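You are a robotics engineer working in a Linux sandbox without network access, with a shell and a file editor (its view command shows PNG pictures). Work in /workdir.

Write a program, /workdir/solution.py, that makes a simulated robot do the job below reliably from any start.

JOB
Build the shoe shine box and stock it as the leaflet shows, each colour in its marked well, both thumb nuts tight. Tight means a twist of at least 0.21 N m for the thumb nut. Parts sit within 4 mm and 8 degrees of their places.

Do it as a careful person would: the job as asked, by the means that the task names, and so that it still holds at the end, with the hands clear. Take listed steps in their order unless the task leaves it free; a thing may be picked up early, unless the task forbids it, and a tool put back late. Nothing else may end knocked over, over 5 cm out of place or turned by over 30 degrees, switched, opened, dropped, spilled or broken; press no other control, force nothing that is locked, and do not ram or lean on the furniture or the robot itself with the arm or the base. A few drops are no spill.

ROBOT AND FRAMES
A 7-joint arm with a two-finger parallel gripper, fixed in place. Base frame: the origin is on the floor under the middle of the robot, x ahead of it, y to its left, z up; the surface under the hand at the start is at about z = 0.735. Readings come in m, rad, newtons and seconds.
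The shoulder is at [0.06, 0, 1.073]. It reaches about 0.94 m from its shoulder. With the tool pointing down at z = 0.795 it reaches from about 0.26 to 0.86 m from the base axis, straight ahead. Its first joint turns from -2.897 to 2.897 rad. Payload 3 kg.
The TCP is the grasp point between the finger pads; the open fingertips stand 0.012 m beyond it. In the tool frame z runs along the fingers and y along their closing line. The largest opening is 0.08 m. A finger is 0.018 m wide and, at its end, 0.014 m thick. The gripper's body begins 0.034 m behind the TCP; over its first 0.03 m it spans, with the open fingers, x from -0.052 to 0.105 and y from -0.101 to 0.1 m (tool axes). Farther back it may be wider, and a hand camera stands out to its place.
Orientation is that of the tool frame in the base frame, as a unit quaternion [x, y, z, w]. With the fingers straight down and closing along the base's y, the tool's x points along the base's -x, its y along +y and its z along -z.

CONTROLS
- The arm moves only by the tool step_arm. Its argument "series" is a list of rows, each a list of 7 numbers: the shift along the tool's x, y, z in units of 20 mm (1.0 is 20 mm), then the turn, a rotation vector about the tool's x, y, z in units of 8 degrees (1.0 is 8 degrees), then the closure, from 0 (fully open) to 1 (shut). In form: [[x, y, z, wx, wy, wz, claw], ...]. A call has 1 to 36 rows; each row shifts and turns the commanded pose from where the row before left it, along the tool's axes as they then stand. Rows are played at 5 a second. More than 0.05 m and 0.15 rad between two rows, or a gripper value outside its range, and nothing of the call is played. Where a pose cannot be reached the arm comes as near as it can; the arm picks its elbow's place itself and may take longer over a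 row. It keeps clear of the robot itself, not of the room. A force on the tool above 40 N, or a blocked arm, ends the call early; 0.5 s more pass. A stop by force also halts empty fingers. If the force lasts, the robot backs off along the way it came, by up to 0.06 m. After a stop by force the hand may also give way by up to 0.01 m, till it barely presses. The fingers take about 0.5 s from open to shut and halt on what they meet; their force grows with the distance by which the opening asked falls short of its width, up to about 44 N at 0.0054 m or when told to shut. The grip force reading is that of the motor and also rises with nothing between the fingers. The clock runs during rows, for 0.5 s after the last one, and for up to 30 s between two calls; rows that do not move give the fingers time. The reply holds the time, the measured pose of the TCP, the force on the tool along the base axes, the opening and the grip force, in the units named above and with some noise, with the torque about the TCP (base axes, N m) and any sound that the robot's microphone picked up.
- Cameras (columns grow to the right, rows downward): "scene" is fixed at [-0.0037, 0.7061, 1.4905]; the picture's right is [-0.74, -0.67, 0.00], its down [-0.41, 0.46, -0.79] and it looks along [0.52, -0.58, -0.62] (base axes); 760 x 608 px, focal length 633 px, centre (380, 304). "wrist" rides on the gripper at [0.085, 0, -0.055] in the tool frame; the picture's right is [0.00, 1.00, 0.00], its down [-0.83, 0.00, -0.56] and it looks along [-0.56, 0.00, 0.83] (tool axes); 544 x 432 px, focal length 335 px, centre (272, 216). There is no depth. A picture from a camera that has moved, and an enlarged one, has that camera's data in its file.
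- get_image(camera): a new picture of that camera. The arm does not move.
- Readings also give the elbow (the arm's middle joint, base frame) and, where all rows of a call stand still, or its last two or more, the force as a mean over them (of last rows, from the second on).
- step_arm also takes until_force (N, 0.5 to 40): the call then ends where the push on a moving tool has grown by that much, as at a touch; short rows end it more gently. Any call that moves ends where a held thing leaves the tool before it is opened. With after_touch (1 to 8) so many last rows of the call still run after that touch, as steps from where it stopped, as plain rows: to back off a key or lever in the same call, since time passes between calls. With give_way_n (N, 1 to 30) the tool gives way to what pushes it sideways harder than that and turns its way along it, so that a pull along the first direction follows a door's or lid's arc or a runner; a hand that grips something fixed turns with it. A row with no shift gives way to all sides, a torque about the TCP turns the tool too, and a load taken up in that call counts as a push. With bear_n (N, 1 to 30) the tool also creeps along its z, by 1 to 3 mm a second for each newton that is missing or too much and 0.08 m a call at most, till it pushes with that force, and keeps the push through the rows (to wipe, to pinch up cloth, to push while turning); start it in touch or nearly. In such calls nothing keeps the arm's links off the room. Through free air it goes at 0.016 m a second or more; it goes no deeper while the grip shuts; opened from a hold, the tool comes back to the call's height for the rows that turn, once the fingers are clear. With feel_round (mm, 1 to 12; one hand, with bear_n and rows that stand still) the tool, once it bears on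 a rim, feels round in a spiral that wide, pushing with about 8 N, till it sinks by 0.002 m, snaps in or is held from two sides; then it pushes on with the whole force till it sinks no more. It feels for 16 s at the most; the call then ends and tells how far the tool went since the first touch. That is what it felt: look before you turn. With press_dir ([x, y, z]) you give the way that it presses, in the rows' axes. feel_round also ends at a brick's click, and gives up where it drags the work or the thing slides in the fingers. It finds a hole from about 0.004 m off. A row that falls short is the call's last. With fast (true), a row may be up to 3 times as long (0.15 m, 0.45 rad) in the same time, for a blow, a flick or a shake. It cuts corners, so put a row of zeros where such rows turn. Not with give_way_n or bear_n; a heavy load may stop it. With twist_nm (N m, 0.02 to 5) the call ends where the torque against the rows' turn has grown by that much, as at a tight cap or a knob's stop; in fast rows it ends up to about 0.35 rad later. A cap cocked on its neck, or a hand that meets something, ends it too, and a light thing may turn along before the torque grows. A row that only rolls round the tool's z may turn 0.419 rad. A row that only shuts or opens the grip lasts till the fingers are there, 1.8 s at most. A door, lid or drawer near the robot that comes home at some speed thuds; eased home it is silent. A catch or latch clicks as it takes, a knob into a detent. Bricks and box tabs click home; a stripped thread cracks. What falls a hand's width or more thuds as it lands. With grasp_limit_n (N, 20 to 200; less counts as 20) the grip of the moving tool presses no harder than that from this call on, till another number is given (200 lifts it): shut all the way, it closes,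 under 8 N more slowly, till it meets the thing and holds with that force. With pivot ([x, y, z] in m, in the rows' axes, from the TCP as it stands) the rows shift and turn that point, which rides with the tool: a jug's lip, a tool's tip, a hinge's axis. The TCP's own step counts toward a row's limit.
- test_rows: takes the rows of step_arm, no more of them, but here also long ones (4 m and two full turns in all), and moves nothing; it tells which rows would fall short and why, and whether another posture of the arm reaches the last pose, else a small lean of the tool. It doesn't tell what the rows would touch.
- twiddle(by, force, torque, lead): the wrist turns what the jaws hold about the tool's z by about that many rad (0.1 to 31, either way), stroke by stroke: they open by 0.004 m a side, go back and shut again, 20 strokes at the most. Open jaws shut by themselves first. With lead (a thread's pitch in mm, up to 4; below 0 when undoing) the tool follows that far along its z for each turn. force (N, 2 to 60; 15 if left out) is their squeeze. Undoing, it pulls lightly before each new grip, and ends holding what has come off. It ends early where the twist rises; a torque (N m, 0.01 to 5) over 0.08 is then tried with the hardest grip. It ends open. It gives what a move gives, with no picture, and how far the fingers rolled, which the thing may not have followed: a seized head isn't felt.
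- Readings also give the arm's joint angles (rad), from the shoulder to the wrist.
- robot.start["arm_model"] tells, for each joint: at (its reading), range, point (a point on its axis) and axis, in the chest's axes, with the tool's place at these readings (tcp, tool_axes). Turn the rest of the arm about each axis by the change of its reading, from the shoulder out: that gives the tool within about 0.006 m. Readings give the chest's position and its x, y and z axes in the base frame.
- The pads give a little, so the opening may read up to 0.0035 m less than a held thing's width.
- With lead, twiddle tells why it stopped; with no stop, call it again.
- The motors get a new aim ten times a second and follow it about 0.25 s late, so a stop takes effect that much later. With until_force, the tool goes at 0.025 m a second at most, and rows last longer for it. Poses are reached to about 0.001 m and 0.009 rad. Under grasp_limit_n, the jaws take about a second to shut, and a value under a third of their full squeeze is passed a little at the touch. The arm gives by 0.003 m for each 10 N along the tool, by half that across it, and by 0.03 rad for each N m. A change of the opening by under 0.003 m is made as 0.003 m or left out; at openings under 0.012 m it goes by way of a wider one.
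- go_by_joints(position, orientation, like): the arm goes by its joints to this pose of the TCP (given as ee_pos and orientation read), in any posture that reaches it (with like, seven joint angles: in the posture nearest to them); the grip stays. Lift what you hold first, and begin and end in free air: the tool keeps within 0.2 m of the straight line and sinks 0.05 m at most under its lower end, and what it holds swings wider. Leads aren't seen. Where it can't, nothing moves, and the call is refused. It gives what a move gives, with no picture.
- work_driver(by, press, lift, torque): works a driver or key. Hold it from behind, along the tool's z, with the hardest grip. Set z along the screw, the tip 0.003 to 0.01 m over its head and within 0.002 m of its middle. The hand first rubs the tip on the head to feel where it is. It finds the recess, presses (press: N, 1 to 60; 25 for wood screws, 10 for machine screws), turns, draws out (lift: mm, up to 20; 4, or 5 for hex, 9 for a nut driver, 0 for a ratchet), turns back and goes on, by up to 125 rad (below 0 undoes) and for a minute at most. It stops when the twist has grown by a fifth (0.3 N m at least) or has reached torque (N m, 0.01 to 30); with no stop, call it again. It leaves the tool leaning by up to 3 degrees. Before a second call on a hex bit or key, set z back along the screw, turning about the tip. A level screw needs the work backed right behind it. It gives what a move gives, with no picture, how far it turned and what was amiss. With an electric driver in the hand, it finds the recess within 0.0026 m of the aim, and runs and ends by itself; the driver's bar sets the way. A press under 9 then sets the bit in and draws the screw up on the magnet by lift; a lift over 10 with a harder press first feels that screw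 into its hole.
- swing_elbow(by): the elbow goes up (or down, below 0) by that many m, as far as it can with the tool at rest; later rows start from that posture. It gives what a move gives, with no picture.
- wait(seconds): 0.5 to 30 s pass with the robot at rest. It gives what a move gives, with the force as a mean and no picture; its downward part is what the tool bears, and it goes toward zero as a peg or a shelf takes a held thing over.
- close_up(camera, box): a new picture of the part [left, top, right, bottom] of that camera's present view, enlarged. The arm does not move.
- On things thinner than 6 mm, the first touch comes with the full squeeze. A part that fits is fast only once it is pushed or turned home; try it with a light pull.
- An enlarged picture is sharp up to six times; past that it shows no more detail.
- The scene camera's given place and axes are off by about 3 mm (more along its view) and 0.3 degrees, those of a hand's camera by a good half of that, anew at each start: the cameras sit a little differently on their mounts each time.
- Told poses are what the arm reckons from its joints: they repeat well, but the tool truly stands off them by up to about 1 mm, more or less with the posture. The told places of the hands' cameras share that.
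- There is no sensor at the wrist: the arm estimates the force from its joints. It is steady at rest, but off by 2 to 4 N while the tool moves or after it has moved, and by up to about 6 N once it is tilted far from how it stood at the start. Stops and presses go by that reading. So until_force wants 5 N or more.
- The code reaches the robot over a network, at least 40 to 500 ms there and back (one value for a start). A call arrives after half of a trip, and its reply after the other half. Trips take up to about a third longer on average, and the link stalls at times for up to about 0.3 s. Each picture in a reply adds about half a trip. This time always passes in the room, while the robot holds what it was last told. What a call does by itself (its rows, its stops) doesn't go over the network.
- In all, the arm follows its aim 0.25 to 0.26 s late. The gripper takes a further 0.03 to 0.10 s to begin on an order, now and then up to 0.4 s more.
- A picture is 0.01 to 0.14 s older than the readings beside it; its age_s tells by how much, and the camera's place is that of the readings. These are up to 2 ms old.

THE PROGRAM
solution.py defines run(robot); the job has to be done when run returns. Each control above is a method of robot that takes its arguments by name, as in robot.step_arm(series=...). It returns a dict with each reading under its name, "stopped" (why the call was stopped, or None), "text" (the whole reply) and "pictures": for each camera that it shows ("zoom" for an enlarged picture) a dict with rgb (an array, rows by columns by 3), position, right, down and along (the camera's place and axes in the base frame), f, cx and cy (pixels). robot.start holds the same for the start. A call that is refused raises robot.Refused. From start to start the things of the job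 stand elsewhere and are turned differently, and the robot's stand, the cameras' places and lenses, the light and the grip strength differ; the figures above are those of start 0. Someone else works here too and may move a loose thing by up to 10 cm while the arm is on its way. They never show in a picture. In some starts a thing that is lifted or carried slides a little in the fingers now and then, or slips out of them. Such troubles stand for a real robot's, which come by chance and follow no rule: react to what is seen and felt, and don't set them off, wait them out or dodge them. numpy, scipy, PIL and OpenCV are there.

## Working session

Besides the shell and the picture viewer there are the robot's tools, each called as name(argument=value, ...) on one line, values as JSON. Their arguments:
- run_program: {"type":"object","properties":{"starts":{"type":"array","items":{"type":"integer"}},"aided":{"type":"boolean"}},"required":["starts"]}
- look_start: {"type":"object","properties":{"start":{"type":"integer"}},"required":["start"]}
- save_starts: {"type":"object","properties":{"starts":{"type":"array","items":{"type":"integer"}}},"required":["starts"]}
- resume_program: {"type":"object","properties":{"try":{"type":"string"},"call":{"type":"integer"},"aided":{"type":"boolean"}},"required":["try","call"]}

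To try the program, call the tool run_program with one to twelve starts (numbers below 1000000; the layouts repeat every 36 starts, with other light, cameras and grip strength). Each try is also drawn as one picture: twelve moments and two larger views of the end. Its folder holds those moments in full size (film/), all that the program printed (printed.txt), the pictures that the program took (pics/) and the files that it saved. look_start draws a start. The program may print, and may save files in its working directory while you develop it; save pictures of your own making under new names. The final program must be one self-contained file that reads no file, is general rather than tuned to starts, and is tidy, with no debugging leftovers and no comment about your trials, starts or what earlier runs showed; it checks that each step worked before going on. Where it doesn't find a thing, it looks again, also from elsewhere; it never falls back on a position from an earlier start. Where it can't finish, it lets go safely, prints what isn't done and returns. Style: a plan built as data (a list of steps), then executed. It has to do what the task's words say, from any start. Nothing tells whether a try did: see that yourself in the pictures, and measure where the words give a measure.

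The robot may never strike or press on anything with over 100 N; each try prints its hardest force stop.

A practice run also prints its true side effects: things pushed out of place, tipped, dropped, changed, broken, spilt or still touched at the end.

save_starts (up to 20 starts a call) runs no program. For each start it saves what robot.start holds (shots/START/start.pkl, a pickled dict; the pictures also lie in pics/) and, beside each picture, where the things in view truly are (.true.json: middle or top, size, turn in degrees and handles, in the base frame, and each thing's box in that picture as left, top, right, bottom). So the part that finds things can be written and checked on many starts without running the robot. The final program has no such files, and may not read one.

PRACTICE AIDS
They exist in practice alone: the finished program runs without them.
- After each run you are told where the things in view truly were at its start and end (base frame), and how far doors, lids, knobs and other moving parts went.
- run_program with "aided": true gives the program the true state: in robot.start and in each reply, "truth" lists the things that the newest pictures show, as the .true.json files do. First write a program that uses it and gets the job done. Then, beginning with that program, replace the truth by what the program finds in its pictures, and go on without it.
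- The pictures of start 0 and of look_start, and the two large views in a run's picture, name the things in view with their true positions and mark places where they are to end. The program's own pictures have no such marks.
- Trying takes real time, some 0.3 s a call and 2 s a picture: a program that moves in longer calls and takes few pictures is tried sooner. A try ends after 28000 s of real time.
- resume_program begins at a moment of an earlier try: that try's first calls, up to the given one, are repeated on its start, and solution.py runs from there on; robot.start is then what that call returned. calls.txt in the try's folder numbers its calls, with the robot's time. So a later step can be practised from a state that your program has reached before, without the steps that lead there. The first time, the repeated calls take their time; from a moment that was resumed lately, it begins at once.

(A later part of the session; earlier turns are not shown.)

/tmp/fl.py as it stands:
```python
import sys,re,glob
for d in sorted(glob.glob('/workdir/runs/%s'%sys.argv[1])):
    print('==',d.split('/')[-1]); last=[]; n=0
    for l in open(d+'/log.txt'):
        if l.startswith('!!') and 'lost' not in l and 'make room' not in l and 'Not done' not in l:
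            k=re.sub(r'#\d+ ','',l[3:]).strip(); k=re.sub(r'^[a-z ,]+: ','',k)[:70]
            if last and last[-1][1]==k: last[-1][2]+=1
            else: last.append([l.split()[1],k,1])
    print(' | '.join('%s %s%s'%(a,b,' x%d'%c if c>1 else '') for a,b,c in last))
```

run_program(starts=[202,203,204,205,206,207,208,209,210,211,212,213])

```text
start 202: the program ran to its end; ended at 1502 s after 753 calls; force stops 0; side effects: none; picture: runs/073_start202/film.png
truly, at the start (base frame, m): shine box base middle [0.442, 0.387, 0.818], turned -49.0 degrees; green end panel middle [0.089, 0.662, 0.805], turned 37.0 degrees; red side panel middle [0.248, 0.584, 0.769], turned 37.0 degrees; green end panel middle [0.215, 0.757, 0.805], turned 37.0 degrees; red side panel middle [0.275, 0.548, 0.769], turned 37.0 degrees; yellow divider middle [0.224, 0.616, 0.769], turned 37.0 degrees; foot rest middle [0.187, 0.663, 0.762], turned 37.0 degrees; black polish tin middle [0.724, 0.282, 0.753], turned -98.0 degrees; black dauber middle [0.574, 0.06, 0.779], turned 143.0 degrees; brown polish tin middle [0.686, -0.011, 0.753], turned -83.0 degrees; brown dauber middle [0.771, 0.059, 0.787], turned -71.0 degrees; cream polish tin middle [0.694, 0.1, 0.753], turned -140.0 degrees; cream dauber middle [0.811, 0.23, 0.787], turned 147.0 degrees; blue bottle middle [0.648, 0.246, 0.789], turned 55.0 degrees; white bottle middle [0.883, 0.169, 0.789], turned 5.0 degrees; thumb nut middle [0.847, 0.254, 0.751], turned -48.0 degrees
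truly, at the end (base frame, m): shine box base middle [0.442, 0.385, 0.818], turned -49.0 degrees; green end panel middle [0.348, 0.495, 0.811], turned 41.0 degrees; red side panel middle [0.388, 0.338, 0.775], turned -49.0 degrees; green end panel middle [0.537, 0.275, 0.811], turned -139.0 degrees; red side panel middle [0.497, 0.432, 0.775], turned 131.0 degrees; yellow divider middle [0.443, 0.385, 0.775], turned 41.0 degrees; foot rest middle [0.443, 0.386, 0.883], turned -49.0 degrees; black polish tin middle [0.44, 0.333, 0.773], turned 78.0 degrees; black dauber middle [0.386, 0.386, 0.793], turned -147.0 degrees; brown polish tin middle [0.494, 0.379, 0.773], turned -28.0 degrees; brown dauber middle [0.418, 0.415, 0.793], turned 59.0 degrees; cream polish tin middle [0.5, 0.317, 0.773], turned -54.0 degrees; cream dauber middle [0.45, 0.441, 0.793], turned 8.0 degrees; blue bottle middle [0.36, 0.43, 0.795], turned -24.0 degrees; white bottle middle [0.411, 0.474, 0.795], turned -120.0 degrees; thumb nut middle [0.522, 0.293, 0.894], turned 99.0 degrees
left [] calls 753 cpu 98

start 203: the program ran to its end; ended at 1544 s after 851 calls; force stops 0; side effects: none; picture: runs/073_start203/film.png
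truly, at the start (base frame, m): shine box base middle [0.403, 0.414, 0.818], turned -47.0 degrees; green end panel middle [0.063, 0.706, 0.805], turned 41.0 degrees; red side panel middle [0.226, 0.637, 0.769], turned 41.0 degrees; green end panel middle [0.183, 0.809, 0.805], turned 41.0 degrees; red side panel middle [0.255, 0.603, 0.769], turned 41.0 degrees; yellow divider middle [0.2, 0.668, 0.769], turned 41.0 degrees; foot rest middle [0.161, 0.713, 0.762], turned 41.0 degrees; black polish tin middle [0.656, 0.024, 0.753], turned -115.0 degrees; black dauber middle [0.727, 0.108, 0.787], turned 74.0 degrees; brown polish tin middle [0.576, 0.248, 0.753], turned -152.0 degrees; brown dauber middle [0.732, 0.249, 0.787], turned -152.0 degrees; cream polish tin middle [0.496, 0.149, 0.753], turned 50.0 degrees; cream dauber middle [0.629, 0.21, 0.787], turned -17.0 degrees; blue bottle middle [0.528, 0.206, 0.789], turned -32.0 degrees; white bottle middle [0.844, 0.254, 0.789], turned -51.0 degrees; thumb nut middle [0.822, 0.198, 0.751], turned 43.0 degrees
truly, at the end (base frame, m): shine box base middle [0.403, 0.414, 0.818], turned -47.0 degrees; green end panel middle [0.502, 0.308, 0.811], turned 43.0 degrees; red side panel middle [0.35, 0.365, 0.775], turned -47.0 degrees; green end panel middle [0.304, 0.52, 0.811], turned -137.0 degrees; red side panel middle [0.454, 0.464, 0.775], turned 133.0 degrees; yellow divider middle [0.402, 0.414, 0.775], turned 43.0 degrees; foot rest middle [0.403, 0.414, 0.883], turned -47.0 degrees; black polish tin middle [0.403, 0.362, 0.773], turned -87.0 degrees; black dauber middle [0.346, 0.412, 0.793], turned 132.0 degrees; brown polish tin middle [0.454, 0.411, 0.773], turned 178.0 degrees; brown dauber middle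 [0.377, 0.442, 0.793], turned -33.0 degrees; cream polish tin middle [0.463, 0.35, 0.773], turned -147.0 degrees; cream dauber middle [0.407, 0.471, 0.793], turned -16.0 degrees; blue bottle middle [0.318, 0.454, 0.795], turned -109.0 degrees; white bottle middle [0.367, 0.501, 0.795], turned -158.0 degrees; thumb nut middle [0.486, 0.325, 0.894], turned -35.0 degrees
left [] calls 851 cpu 113

start 204: the program ran to its end; ended at 1534 s after 786 calls; force stops 0; side effects: none; picture: runs/073_start204/film.png
truly, at the start (base frame, m): shine box base middle [0.439, 0.31, 0.818], turned -42.0 degrees; green end panel middle [0.07, 0.56, 0.805], turned 38.0 degrees; red side panel middle [0.23, 0.484, 0.769], turned 38.0 degrees; green end panel middle [0.195, 0.658, 0.805], turned 38.0 degrees; red side panel middle [0.257, 0.449, 0.769], turned 38.0 degrees; yellow divider middle [0.205, 0.516, 0.769], turned 38.0 degrees; foot rest middle [0.168, 0.563, 0.762], turned 38.0 degrees; black polish tin middle [0.604, -0.126, 0.751], turned 73.0 degrees; black dauber middle [0.742, -0.085, 0.746], turned 39.0 degrees; brown polish tin middle [0.479, 0.009, 0.752], turned -30.0 degrees; brown dauber middle [0.666, 0.18, 0.787], turned 8.0 degrees; cream polish tin middle [0.631, 0.074, 0.753], turned -36.0 degrees; cream dauber middle [0.586, 0.168, 0.787], turned -168.0 degrees; blue bottle middle [0.773, 0.241, 0.75], turned -47.0 degrees; white bottle middle [0.699, 0.005, 0.789], turned 77.0 degrees; thumb nut middle [0.668, 0.284, 0.743], turned -47.0 degrees
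truly, at the end (base frame, m): shine box base middle [0.438, 0.309, 0.818], turned -42.0 degrees; green end panel middle [0.332, 0.407, 0.811], turned 48.0 degrees; red side panel middle [0.389, 0.256, 0.775], turned -42.0 degrees; green end panel middle [0.545, 0.21, 0.811], turned 48.0 degrees; red side panel middle [0.486, 0.363, 0.775], turned 138.0 degrees; yellow divider middle [0.438, 0.309, 0.775], turned 48.0 degrees; foot rest middle [0.438, 0.309, 0.883], turned -43.0 degrees; black polish tin middle [0.443, 0.257, 0.773], turned -132.0 degrees; black dauber middle [0.382, 0.303, 0.793], turned 154.0 degrees; brown polish tin middle [0.49, 0.309, 0.773], turned 4.0 degrees; brown dauber middle [0.41, 0.334, 0.793], turned 131.0 degrees; cream polish tin middle [0.504, 0.25, 0.773], turned -19.0 degrees; blue bottle middle [0.35, 0.343, 0.795], turned 69.0 degrees; white bottle middle [0.397, 0.393, 0.795], turned 94.0 degrees; thumb nut middle [0.348, 0.391, 0.894], turned -45.0 degrees; thumb nut middle [0.528, 0.226, 0.894], turned 35.0 degrees
left [] calls 786 cpu 125

start 205: the program ran to its end; ended at 1866 s after 820 calls; force stops 0; side effects: none; picture: runs/073_start205/film.png
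truly, at the start (base frame, m): shine box base middle [0.384, 0.421, 0.818], turned -41.0 degrees; green end panel middle [0.01, 0.639, 0.805], turned 47.0 degrees; red side panel middle [0.179, 0.589, 0.769], turned 47.0 degrees; green end panel middle [0.118, 0.754, 0.805], turned 47.0 degrees; red side panel middle [0.212, 0.558, 0.769], turned 47.0 degrees; yellow divider middle [0.15, 0.616, 0.769], turned 47.0 degrees; foot rest middle [0.106, 0.657, 0.762], turned 47.0 degrees; black polish tin middle [0.49, 0.108, 0.753], turned -9.0 degrees; black dauber middle [0.615, 0.026, 0.787], turned 96.0 degrees; brown polish tin middle [0.799, 0.165, 0.751], turned -33.0 degrees; brown dauber middle [0.693, 0.064, 0.787], turned 148.0 degrees; cream polish tin middle [0.582, 0.189, 0.753], turned -141.0 degrees; cream dauber middle [0.703, 0.276, 0.787], turned 26.0 degrees; blue bottle middle [0.674, 0.423, 0.75], turned 142.0 degrees; white bottle middle [0.544, 0.329, 0.759], turned 64.0 degrees; thumb nut middle [0.767, 0.266, 0.751], turned 58.0 degrees
truly, at the end (base frame, m): shine box base middle [0.384, 0.42, 0.818], turned -41.0 degrees; green end panel middle [0.275, 0.516, 0.811], turned 49.0 degrees; red side panel middle [0.336, 0.366, 0.775], turned -41.0 degrees; green end panel middle [0.493, 0.324, 0.811], turned -131.0 degrees; red side panel middle [0.431, 0.475, 0.775], turned 139.0 degrees; yellow divider middle [0.384, 0.421, 0.775], turned 49.0 degrees; foot rest middle [0.384, 0.42, 0.883], turned -41.0 degrees; black polish tin middle [0.39, 0.368, 0.773], turned 10.0 degrees; black dauber middle [0.328, 0.414, 0.793], turned 174.0 degrees; brown polish tin middle [0.436, 0.422, 0.773], turned 75.0 degrees; brown dauber middle [0.356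, 0.445, 0.793], turned -73.0 degrees; cream polish tin middle [0.451, 0.362, 0.773], turned -62.0 degrees; blue bottle middle [0.295, 0.453, 0.795], turned -50.0 degrees; white bottle middle [0.34, 0.505, 0.795], turned 108.0 degrees; thumb nut middle [0.476, 0.34, 0.894], turned 4.0 degrees; thumb nut middle [0.293, 0.501, 0.894], turned -49.0 degrees
left [] calls 820 cpu 143

start 206: the program ran to its end; ended at 1863 s after 1047 calls; force stops 0; side effects: none; picture: runs/073_start206/film.png
truly, at the start (base frame, m): shine box base middle [0.44, 0.401, 0.818], turned -39.0 degrees; green end panel middle [0.053, 0.607, 0.805], turned 48.0 degrees; red side panel middle [0.223, 0.56, 0.769], turned 48.0 degrees; green end panel middle [0.159, 0.725, 0.805], turned 48.0 degrees; red side panel middle [0.257, 0.53, 0.769], turned 48.0 degrees; yellow divider middle [0.194, 0.587, 0.769], turned 48.0 degrees; foot rest middle [0.149, 0.627, 0.762], turned 48.0 degrees; black polish tin middle [0.472, 0.124, 0.753], turned -119.0 degrees; black dauber middle [0.531, 0.207, 0.779], turned -60.0 degrees; brown polish tin middle [0.607, 0.141, 0.753], turned 52.0 degrees; brown dauber middle [0.55, 0.267, 0.758], turned 46.0 degrees; cream polish tin middle [0.735, 0.064, 0.753], turned 139.0 degrees; cream dauber middle [0.754, 0.284, 0.779], turned 4.0 degrees; blue bottle middle [0.831, 0.142, 0.789], turned 118.0 degrees; white bottle middle [0.793, 0.218, 0.789], turned 126.0 degrees; thumb nut middle [0.67, 0.309, 0.751], turned 6.0 degrees
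truly, at the end (base frame, m): 
left [] calls 1047 cpu 239

start 207: the program ran to its end; ended at 1773 s after 783 calls; force stops 0; side effects: none; picture: runs/073_start207/film.png
truly, at the start (base frame, m): shine box base middle [0.395, 0.423, 0.818], turned -40.0 degrees; green end panel middle [0.072, 0.692, 0.805], turned 51.0 degrees; red side panel middle [0.244, 0.653, 0.769], turned 51.0 degrees; green end panel middle [0.173, 0.814, 0.805], turned 51.0 degrees; red side panel middle [0.279, 0.624, 0.769], turned 51.0 degrees; yellow divider middle [0.213, 0.678, 0.769], turned 51.0 degrees; foot rest middle [0.167, 0.716, 0.762], turned 51.0 degrees; black polish tin middle [0.752, 0.239, 0.753], turned -29.0 degrees; black dauber middle [0.818, 0.188, 0.779], turned 83.0 degrees; brown polish tin middle [0.559, 0.145, 0.753], turned -106.0 degrees; brown dauber middle [0.868, 0.233, 0.779], turned -111.0 degrees; cream polish tin middle [0.684, 0.099, 0.753], turned 87.0 degrees; cream dauber middle [0.659, 0.22, 0.787], turned -155.0 degrees; blue bottle middle [0.638, 0.154, 0.789], turned -126.0 degrees; white bottle middle [0.614, 0.423, 0.75], turned -137.0 degrees; thumb nut middle [0.51, 0.238, 0.751], turned 144.0 degrees
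truly, at the end (base frame, m): shine box base middle [0.392, 0.423, 0.818], turned -39.0 degrees; green end panel middle [0.504, 0.33, 0.811], turned 51.0 degrees; red side panel middle [0.346, 0.367, 0.775], turned -39.0 degrees; green end panel middle [0.28, 0.514, 0.811], turned -130.0 degrees; red side panel middle [0.438, 0.479, 0.775], turned 140.0 degrees; yellow divider middle [0.392, 0.423, 0.775], turned 51.0 degrees; foot rest middle [0.392, 0.423, 0.883], turned -39.0 degrees; black polish tin middle [0.399, 0.371, 0.773], turned 172.0 degrees; black dauber middle [0.336, 0.415, 0.793], turned 148.0 degrees; brown polish tin middle [0.444, 0.428, 0.773], turned -55.0 degrees; brown dauber middle [0.363, 0.447, 0.793], turned 59.0 degrees; cream polish tin middle [0.46, 0.367, 0.773], turned -148.0 degrees; cream dauber middle [0.391, 0.48, 0.793], turned -149.0 degrees; blue bottle middle [0.304, 0.452, 0.795], turned 180.0 degrees; white bottle middle [0.346, 0.506, 0.795], turned -142.0 degrees; thumb nut middle [0.298, 0.5, 0.894], turned 103.0 degrees
left [] calls 783 cpu 115

start 208: the program ran to its end; ended at 1591 s after 818 calls; force stops 0; side effects: none; picture: runs/073_start208/film.png
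truly, at the start (base frame, m): shine box base middle [0.493, 0.365, 0.818], turned -58.0 degrees; green end panel middle [0.144, 0.63, 0.805], turned 49.0 degrees; red side panel middle [0.314, 0.585, 0.769], turned 49.0 degrees; green end panel middle [0.248, 0.748, 0.805], turned 49.0 degrees; red side panel middle [0.348, 0.555, 0.769], turned 49.0 degrees; yellow divider middle [0.284, 0.611, 0.769], turned 49.0 degrees; foot rest middle [0.239, 0.651, 0.762], turned 49.0 degrees; black polish tin middle [0.684, -0.044, 0.753], turned 154.0 degrees; black dauber middle [0.913, 0.153, 0.787], turned 64.0 degrees; brown polish tin middle [0.824, 0.212, 0.753], turned -6.0 degrees; brown dauber middle [0.611, 0.15, 0.787], turned -69.0 degrees; cream polish tin middle [0.678, 0.063, 0.753], turned 52.0 degrees; cream dauber middle [0.769, 0.1, 0.787], turned 29.0 degrees; blue bottle middle [0.735, 0.241, 0.789], turned 103.0 degrees; white bottle middle [0.826, -0.021, 0.75], turned -132.0 degrees; thumb nut middle [0.86, 0.089, 0.751], turned 151.0 degrees
truly, at the end (base frame, m): shine box base middle [0.493, 0.364, 0.818], turned -58.0 degrees; green end panel middle [0.57, 0.241, 0.811], turned 32.0 degrees; red side panel middle [0.432, 0.327, 0.775], turned -58.0 degrees; green end panel middle [0.417, 0.487, 0.811], turned 32.0 degrees; red side panel middle [0.554, 0.403, 0.775], turned 122.0 degrees; yellow divider middle [0.493, 0.365, 0.775], turned 32.0 degrees; foot rest middle [0.494, 0.365, 0.883], turned -58.0 degrees; black polish tin middle [0.483, 0.314, 0.773], turned 170.0 degrees; black dauber middle [0.438, 0.374, 0.793], turned 95.0 degrees; brown polish tin middle [0.543, 0.35, 0.773], turned 33.0 degrees; brown dauber middle [0.474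, 0.397, 0.793], turned 37.0 degrees; cream polish tin middle [0.54, 0.29, 0.773], turned 126.0 degrees; cream dauber middle [0.51, 0.419, 0.793], turned 16.0 degrees; blue bottle middle [0.418, 0.421, 0.795], turned 120.0 degrees; white bottle middle [0.476, 0.457, 0.795], turned 76.0 degrees; thumb nut middle [0.557, 0.26, 0.894], turned 101.0 degrees
left [] calls 818 cpu 141

start 209: the program ran to its end; ended at 1524 s after 792 calls; force stops 0; side effects: none; picture: runs/073_start209/film.png
truly, at the start (base frame, m): shine box base middle [0.295, 0.481, 0.818], turned -43.0 degrees; green end panel middle [-0.064, 0.705, 0.805], turned 48.0 degrees; red side panel middle [0.106, 0.657, 0.769], turned 48.0 degrees; green end panel middle [0.042, 0.822, 0.805], turned 48.0 degrees; red side panel middle [0.14, 0.627, 0.769], turned 48.0 degrees; yellow divider middle [0.077, 0.684, 0.769], turned 48.0 degrees; foot rest middle [0.032, 0.724, 0.762], turned 48.0 degrees; black polish tin middle [0.478, 0.368, 0.753], turned 71.0 degrees; black dauber middle [0.504, 0.135, 0.787], turned 109.0 degrees; brown polish tin middle [0.519, 0.249, 0.753], turned -53.0 degrees; brown dauber middle [0.661, 0.211, 0.787], turned 117.0 degrees; cream polish tin middle [0.632, 0.345, 0.753], turned 141.0 degrees; cream dauber middle [0.764, 0.269, 0.779], turned 162.0 degrees; blue bottle middle [0.49, 0.078, 0.789], turned 48.0 degrees; white bottle middle [0.591, 0.477, 0.772], turned 162.0 degrees; thumb nut middle [0.602, 0.141, 0.751], turned -33.0 degrees
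truly, at the end (base frame, m): shine box base middle [0.295, 0.479, 0.818], turned -44.0 degrees; green end panel middle [0.399, 0.379, 0.811], turned 46.0 degrees; red side panel middle [0.244, 0.427, 0.775], turned -44.0 degrees; green end panel middle [0.19, 0.579, 0.811], turned -134.0 degrees; red side panel middle [0.344, 0.532, 0.775], turned 136.0 degrees; yellow divider middle [0.295, 0.48, 0.775], turned 46.0 degrees; foot rest middle [0.294, 0.48, 0.883], turned -44.0 degrees; black polish tin middle [0.297, 0.427, 0.773], turned 147.0 degrees; black dauber middle [0.238, 0.475, 0.793], turned 170.0 degrees; brown polish tin middle [0.347, 0.479, 0.773], turned -22.0 degrees; brown dauber middle [0.267, 0.505, 0.793], turned -122.0 degrees; cream polish tin middle [0.357, 0.418, 0.773], turned -159.0 degrees; cream dauber middle [0.297, 0.536, 0.793], turned 163.0 degrees; blue bottle middle [0.208, 0.515, 0.795], turned -116.0 degrees; white bottle middle [0.254, 0.564, 0.795], turned -26.0 degrees; thumb nut middle [0.383, 0.394, 0.894], turned -15.0 degrees
left [] calls 792 cpu 110

start 210: the program ran to its end; ended at 1705 s after 743 calls; force stops 0; side effects: none; picture: runs/073_start210/film.png
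truly, at the start (base frame, m): shine box base middle [0.512, 0.391, 0.818], turned -47.0 degrees; green end panel middle [0.135, 0.632, 0.805], turned 40.0 degrees; red side panel middle [0.298, 0.563, 0.769], turned 40.0 degrees; green end panel middle [0.255, 0.734, 0.805], turned 40.0 degrees; red side panel middle [0.327, 0.529, 0.769], turned 40.0 degrees; yellow divider middle [0.272, 0.593, 0.769], turned 40.0 degrees; foot rest middle [0.233, 0.639, 0.762], turned 40.0 degrees; black polish tin middle [0.829, 0.059, 0.752], turned -73.0 degrees; black dauber middle [0.641, 0.036, 0.787], turned -27.0 degrees; brown polish tin middle [0.552, 0.062, 0.75], turned -89.0 degrees; brown dauber middle [0.894, 0.116, 0.779], turned -160.0 degrees; cream polish tin middle [0.769, 0.018, 0.753], turned -58.0 degrees; cream dauber middle [0.667, 0.1, 0.787], turned -22.0 degrees; blue bottle middle [0.849, 0.214, 0.789], turned 48.0 degrees; white bottle middle [0.692, 0.268, 0.789], turned -150.0 degrees; thumb nut middle [0.581, 0.185, 0.746], turned -69.0 degrees
truly, at the end (base frame, m): shine box base middle [0.51, 0.391, 0.818], turned -46.0 degrees; green end panel middle [0.41, 0.496, 0.811], turned 44.0 degrees; red side panel middle [0.458, 0.342, 0.775], turned -46.0 degrees; green end panel middle [0.61, 0.285, 0.811], turned -136.0 degrees; red side panel middle [0.563, 0.441, 0.775], turned 134.0 degrees; yellow divider middle [0.511, 0.392, 0.775], turned 44.0 degrees; foot rest middle [0.51, 0.391, 0.883], turned -46.0 degrees; black polish tin middle [0.511, 0.34, 0.773], turned -14.0 degrees; black dauber middle [0.454, 0.39, 0.793], turned 47.0 degrees; brown polish tin middle [0.563, 0.389, 0.773], turned -67.0 degrees; brown dauber middle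 [0.484, 0.419, 0.793], turned 4.0 degrees; cream polish tin middle [0.571, 0.329, 0.773], turned 45.0 degrees; blue bottle middle [0.425, 0.431, 0.795], turned -133.0 degrees; white bottle middle [0.475, 0.479, 0.795], turned -166.0 degrees; thumb nut middle [0.426, 0.479, 0.894], turned 34.0 degrees; thumb nut middle [0.595, 0.303, 0.894], turned -61.0 degrees
left [] calls 743 cpu 111

start 211: the program ran to its end; ended at 1773 s after 823 calls; force stops 1, the hardest at 40 N; side effects: none; picture: runs/073_start211/film.png
truly, at the start (base frame, m): shine box base middle [0.379, 0.458, 0.818], turned -34.0 degrees; green end panel middle [0.013, 0.711, 0.805], turned 42.0 degrees; red side panel middle [0.177, 0.646, 0.769], turned 42.0 degrees; green end panel middle [0.131, 0.816, 0.805], turned 42.0 degrees; red side panel middle [0.207, 0.612, 0.769], turned 42.0 degrees; yellow divider middle [0.15, 0.675, 0.769], turned 42.0 degrees; foot rest middle [0.11, 0.72, 0.762], turned 42.0 degrees; black polish tin middle [0.622, 0.083, 0.753], turned 118.0 degrees; black dauber middle [0.641, 0.238, 0.787], turned -66.0 degrees; brown polish tin middle [0.451, 0.189, 0.753], turned 22.0 degrees; brown dauber middle [0.544, 0.181, 0.787], turned -65.0 degrees; cream polish tin middle [0.498, 0.126, 0.751], turned 47.0 degrees; cream dauber middle [0.752, 0.186, 0.779], turned 81.0 degrees; blue bottle middle [0.656, 0.184, 0.789], turned -89.0 degrees; white bottle middle [0.718, 0.346, 0.789], turned 88.0 degrees; thumb nut middle [0.671, 0.436, 0.744], turned -137.0 degrees
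truly, at the end (base frame, m): shine box base middle [0.379, 0.457, 0.818], turned -35.0 degrees; green end panel middle [0.259, 0.539, 0.811], turned 55.0 degrees; red side panel middle [0.337, 0.398, 0.775], turned -35.0 degrees; green end panel middle [0.498, 0.374, 0.811], turned -124.0 degrees; red side panel middle [0.42, 0.517, 0.775], turned 145.0 degrees; yellow divider middle [0.379, 0.457, 0.775], turned 55.0 degrees; foot rest middle [0.379, 0.457, 0.883], turned -35.0 degrees; black polish tin middle [0.389, 0.406, 0.773], turned 144.0 degrees; black dauber middle [0.323, 0.445, 0.793], turned 4.0 degrees; brown polish tin middle [0.429, 0.465, 0.773], turned 62.0 degrees; brown dauber middle [0.347, 0.479, 0.793], turned 65.0 degrees; cream polish tin middle [0.451, 0.407, 0.773], turned 128.0 degrees; cream dauber middle [0.372, 0.513, 0.793], turned 91.0 degrees; blue bottle middle [0.287, 0.479, 0.795], turned -108.0 degrees; white bottle middle [0.325, 0.535, 0.795], turned 84.0 degrees; thumb nut middle [0.278, 0.526, 0.894], turned -130.0 degrees
left [] calls 823 cpu 121

start 212: the program ran to its end; ended at 1226 s after 663 calls; force stops 0; side effects: none; picture: runs/073_start212/film.png
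truly, at the start (base frame, m): shine box base middle [0.394, 0.499, 0.818], turned -51.0 degrees; green end panel middle [0.014, 0.708, 0.805], turned 46.0 degrees; red side panel middle [0.182, 0.655, 0.769], turned 46.0 degrees; green end panel middle [0.124, 0.821, 0.805], turned 46.0 degrees; red side panel middle [0.214, 0.623, 0.769], turned 46.0 degrees; yellow divider middle [0.154, 0.683, 0.769], turned 46.0 degrees; foot rest middle [0.11, 0.724, 0.762], turned 46.0 degrees; black polish tin middle [0.589, 0.071, 0.753], turned 146.0 degrees; black dauber middle [0.603, 0.386, 0.787], turned -159.0 degrees; brown polish tin middle [0.625, 0.236, 0.753], turned 157.0 degrees; brown dauber middle [0.503, 0.318, 0.779], turned 174.0 degrees; cream polish tin middle [0.534, 0.141, 0.753], turned -120.0 degrees; cream dauber middle [0.699, 0.148, 0.787], turned 93.0 degrees; blue bottle middle [0.786, 0.252, 0.789], turned 75.0 degrees; white bottle middle [0.727, 0.323, 0.789], turned 28.0 degrees; thumb nut middle [0.625, 0.14, 0.751], turned 51.0 degrees
truly, at the end (base frame, m): shine box base middle [0.394, 0.499, 0.818], turned -51.0 degrees; green end panel middle [0.004, 0.795, 0.751], turned 55.0 degrees; red side panel middle [0.338, 0.453, 0.775], turned -51.0 degrees; green end panel middle [0.486, 0.387, 0.811], turned -141.0 degrees; red side panel middle [0.449, 0.545, 0.775], turned 129.0 degrees; yellow divider middle [0.394, 0.499, 0.775], turned 39.0 degrees; foot rest middle [0.11, 0.724, 0.762], turned 46.0 degrees; black polish tin middle [0.39, 0.446, 0.773], turned 156.0 degrees; black dauber middle [0.337, 0.502, 0.793], turned -120.0 degrees; brown polish tin middle [0.445, 0.492, 0.773], turned 136.0 degrees; brown dauber middle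 [0.37, 0.528, 0.793], turned -117.0 degrees; cream polish tin middle [0.45, 0.431, 0.773], turned -48.0 degrees; cream dauber middle [0.402, 0.555, 0.793], turned 88.0 degrees; blue bottle middle [0.312, 0.545, 0.795], turned 101.0 degrees; white bottle middle [0.364, 0.588, 0.795], turned 8.0 degrees; thumb nut middle [0.625, 0.14, 0.751], turned 51.0 degrees
left [14, 15, 16, 17, 18, 19, 20, 21, 22] calls 663 cpu 1043

start 213: the program ran to its end; ended at 1747 s after 890 calls; force stops 0; side effects: none; picture: runs/073_start213/film.png
truly, at the start (base frame, m): shine box base middle [0.495, 0.371, 0.818], turned -46.0 degrees; green end panel middle [0.136, 0.605, 0.805], turned 45.0 degrees; red side panel middle [0.304, 0.549, 0.769], turned 45.0 degrees; green end panel middle [0.248, 0.717, 0.805], turned 45.0 degrees; red side panel middle [0.335, 0.517, 0.769], turned 45.0 degrees; yellow divider middle [0.275, 0.577, 0.769], turned 45.0 degrees; foot rest middle [0.233, 0.62, 0.762], turned 45.0 degrees; black polish tin middle [0.798, 0.06, 0.753], turned 20.0 degrees; black dauber middle [0.778, 0.374, 0.746], turned 166.0 degrees; brown polish tin middle [0.516, 0.108, 0.751], turned -32.0 degrees; brown dauber middle [0.905, 0.188, 0.787], turned -104.0 degrees; cream polish tin middle [0.599, 0.034, 0.752], turned 69.0 degrees; cream dauber middle [0.703, 0.141, 0.787], turned 86.0 degrees; blue bottle middle [0.589, 0.228, 0.763], turned -144.0 degrees; white bottle middle [0.729, 0.289, 0.789], turned 25.0 degrees; thumb nut middle [0.676, 0.085, 0.751], turned 178.0 degrees
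truly, at the end (base frame, m): shine box base middle [0.494, 0.37, 0.818], turned -46.0 degrees; green end panel middle [0.392, 0.473, 0.811], turned 44.0 degrees; red side panel middle [0.442, 0.32, 0.775], turned -46.0 degrees; green end panel middle [0.595, 0.266, 0.811], turned -135.0 degrees; red side panel middle [0.545, 0.421, 0.775], turned 134.0 degrees; yellow divider middle [0.494, 0.371, 0.775], turned 45.0 degrees; foot rest middle [0.494, 0.37, 0.883], turned -46.0 degrees; black polish tin middle [0.496, 0.318, 0.773], turned 35.0 degrees; black dauber middle [0.438, 0.368, 0.793], turned 99.0 degrees; brown polish tin middle [0.547, 0.369, 0.773], turned 74.0 degrees; brown dauber middle [0.468, 0.398, 0.793], turned 62.0 degrees; cream polish tin middle [0.556, 0.309, 0.773], turned 138.0 degrees; cream dauber middle [0.497, 0.427, 0.793], turned 86.0 degrees; blue bottle middle [0.409, 0.41, 0.795], turned -178.0 degrees; white bottle middle [0.457, 0.457, 0.795], turned 9.0 degrees; thumb nut middle [0.409, 0.457, 0.894], turned -140.0 degrees
left [] calls 890 cpu 162
```

```bash
cd /workdir && export OMP_NUM_THREADS=1 OPENBLAS_NUM_THREADS=1 && python /tmp/fl.py '073_*' | cut -c1-260
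```

```text
== 073_start202
#753 The box is built and stocked, and both nuts are tight.
== 073_start203
#195 the blue bottle has left the fingers | #468 the yellow divider has left the fingers | #659 the yellow thumb nut is not where it was | #851 The box is built and stocked, and both nuts are tight.
== 073_start204
#198 set down blue bottle | #786 The box is built and stocked, and both nuts are tight.
== 073_start205
#174 set down white bottle | #244 set down blue bottle | #820 The box is built and stocked, and both nuts are tight.
== 073_start206
#131 the black tin has left the fingers | #254 set aside black dauber | #270 set down black dauber | #299 set down brown dauber | #533 the yellow divider has left the fingers x2 | #602 set down yellow divider x2 | #695 the yellow divider does not sit right | #
== 073_start207
#168 set down white bottle | #783 The box is built and stocked, and both nuts are tight.
== 073_start208
#174 set down white bottle | #818 The box is built and stocked, and both nuts are tight.
== 073_start209
#792 The box is built and stocked, and both nuts are tight.
== 073_start210
#743 The box is built and stocked, and both nuts are tight.
== 073_start211
#678 the yellow thumb nut has left the fingers | #823 The box is built and stocked, and both nuts are tight.
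== 073_start212
#528 the green end panel has left the fingers | #552 there is no way to take the green end panel x7
== 073_start213
#198 set down blue bottle | #344 set down black dauber | #374 the black dauber has left the fingers | #430 set down black dauber | #890 The box is built and stocked, and both nuts are tight.
```

View /workdir/runs/073_start206/film.png

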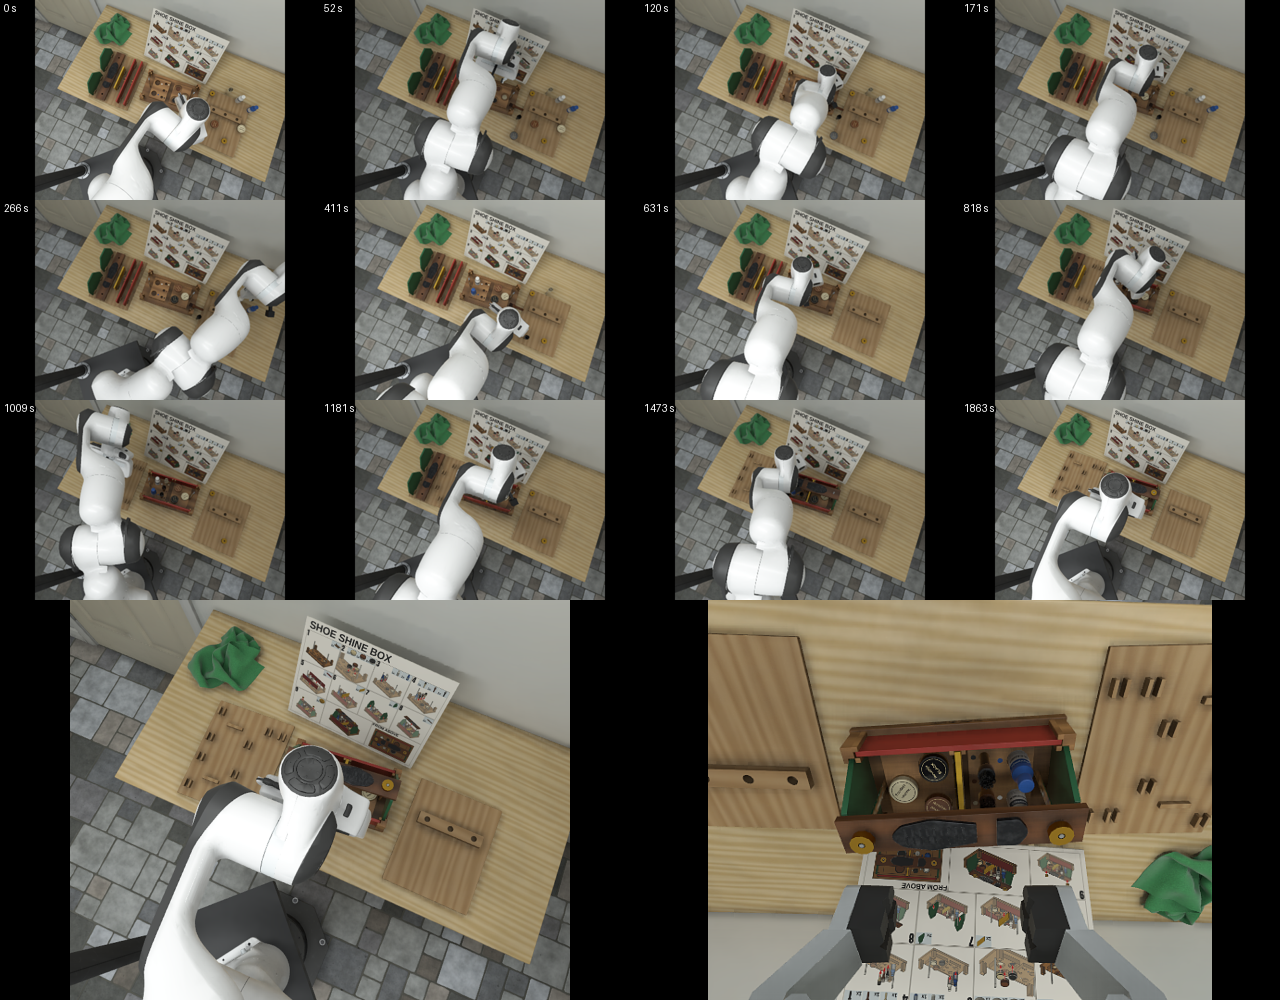

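```bash
cd /workdir && export OMP_NUM_THREADS=1 OPENBLAS_NUM_THREADS=1 && python /tmp/fl.py '073_start206' | tr '|' '\n' | tail -14; grep -n "force" runs/073_start211/log.txt | head -5; grep -n -i "stopped\|force" runs/073_start211/calls.txt | head -5; ls runs/073_start211 | head -20; grep -n "!" runs/073_start212/log.txt | tail -14
```

```text
== 073_start206
#131 the black tin has left the fingers 
 #254 set aside black dauber 
 #270 set down black dauber 
 #299 set down brown dauber 
 #533 the yellow divider has left the fingers x2 
 #602 set down yellow divider x2 
 #695 the yellow divider does not sit right 
 #1047 The box is built and stocked, and both nuts are tight.
15:   #64 shut gap 42.5 force [ 1.12  0.04 -0.23]
24:   #77 release at [87.9 -0.1 30.8 | -0.07 -0.17 134.72] force [ 0.6 -0.1  0.9]
38:   #96 shut gap 42.5 force [ 2.52 -0.89  0.46]
47:   #109 release at [38.1 35.9 30.4 | -0.07 -0.13 104.96] force [ 0.8 -1.3 -1.1]
66:   #134 shut gap 42.5 force [ 0.59 -0.39  0.72]
a0056.pkl
a0088.pkl
a0126.pkl
a0158.pkl
a0191.pkl
a0230.pkl
a0271.pkl
a0304.pkl
a0349.pkl
a0394.pkl
a0436.pkl
a0475.pkl
a0521.pkl
a0562.pkl
a0602.pkl
a0665.pkl
a0708.pkl
calls.txt
film
film.png
342:!! #552 an end panel into its slots: there is no way to take the green end panel
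348:!! #570 make room green end panel
349:!! #570 an end panel into its slots: there is no way to take the green end panel
355:!! #588 make room green end panel
356:!! #588 an end panel into its slots: there is no way to take the green end panel
362:!! #606 make room green end panel
363:!! #606 an end panel into its slots: there is no way to take the green end panel
369:!! #624 make room green end panel
370:!! #624 an end panel into its slots: there is no way to take the green end panel
376:!! #642 make room green end panel
377:!! #642 an end panel into its slots: there is no way to take the green end panel
383:!! #660 make room green end panel
384:!! #660 an end panel into its slots: there is no way to take the green end panel
385:!! #663 Not done: an end panel into its slots; checking the walls; the foot rest onto the studs; a thumb nut onto its stud; a thumb nut tight; a thumb nut onto its stud; a thumb nut tight; the first nut still tight; the hand clear
```

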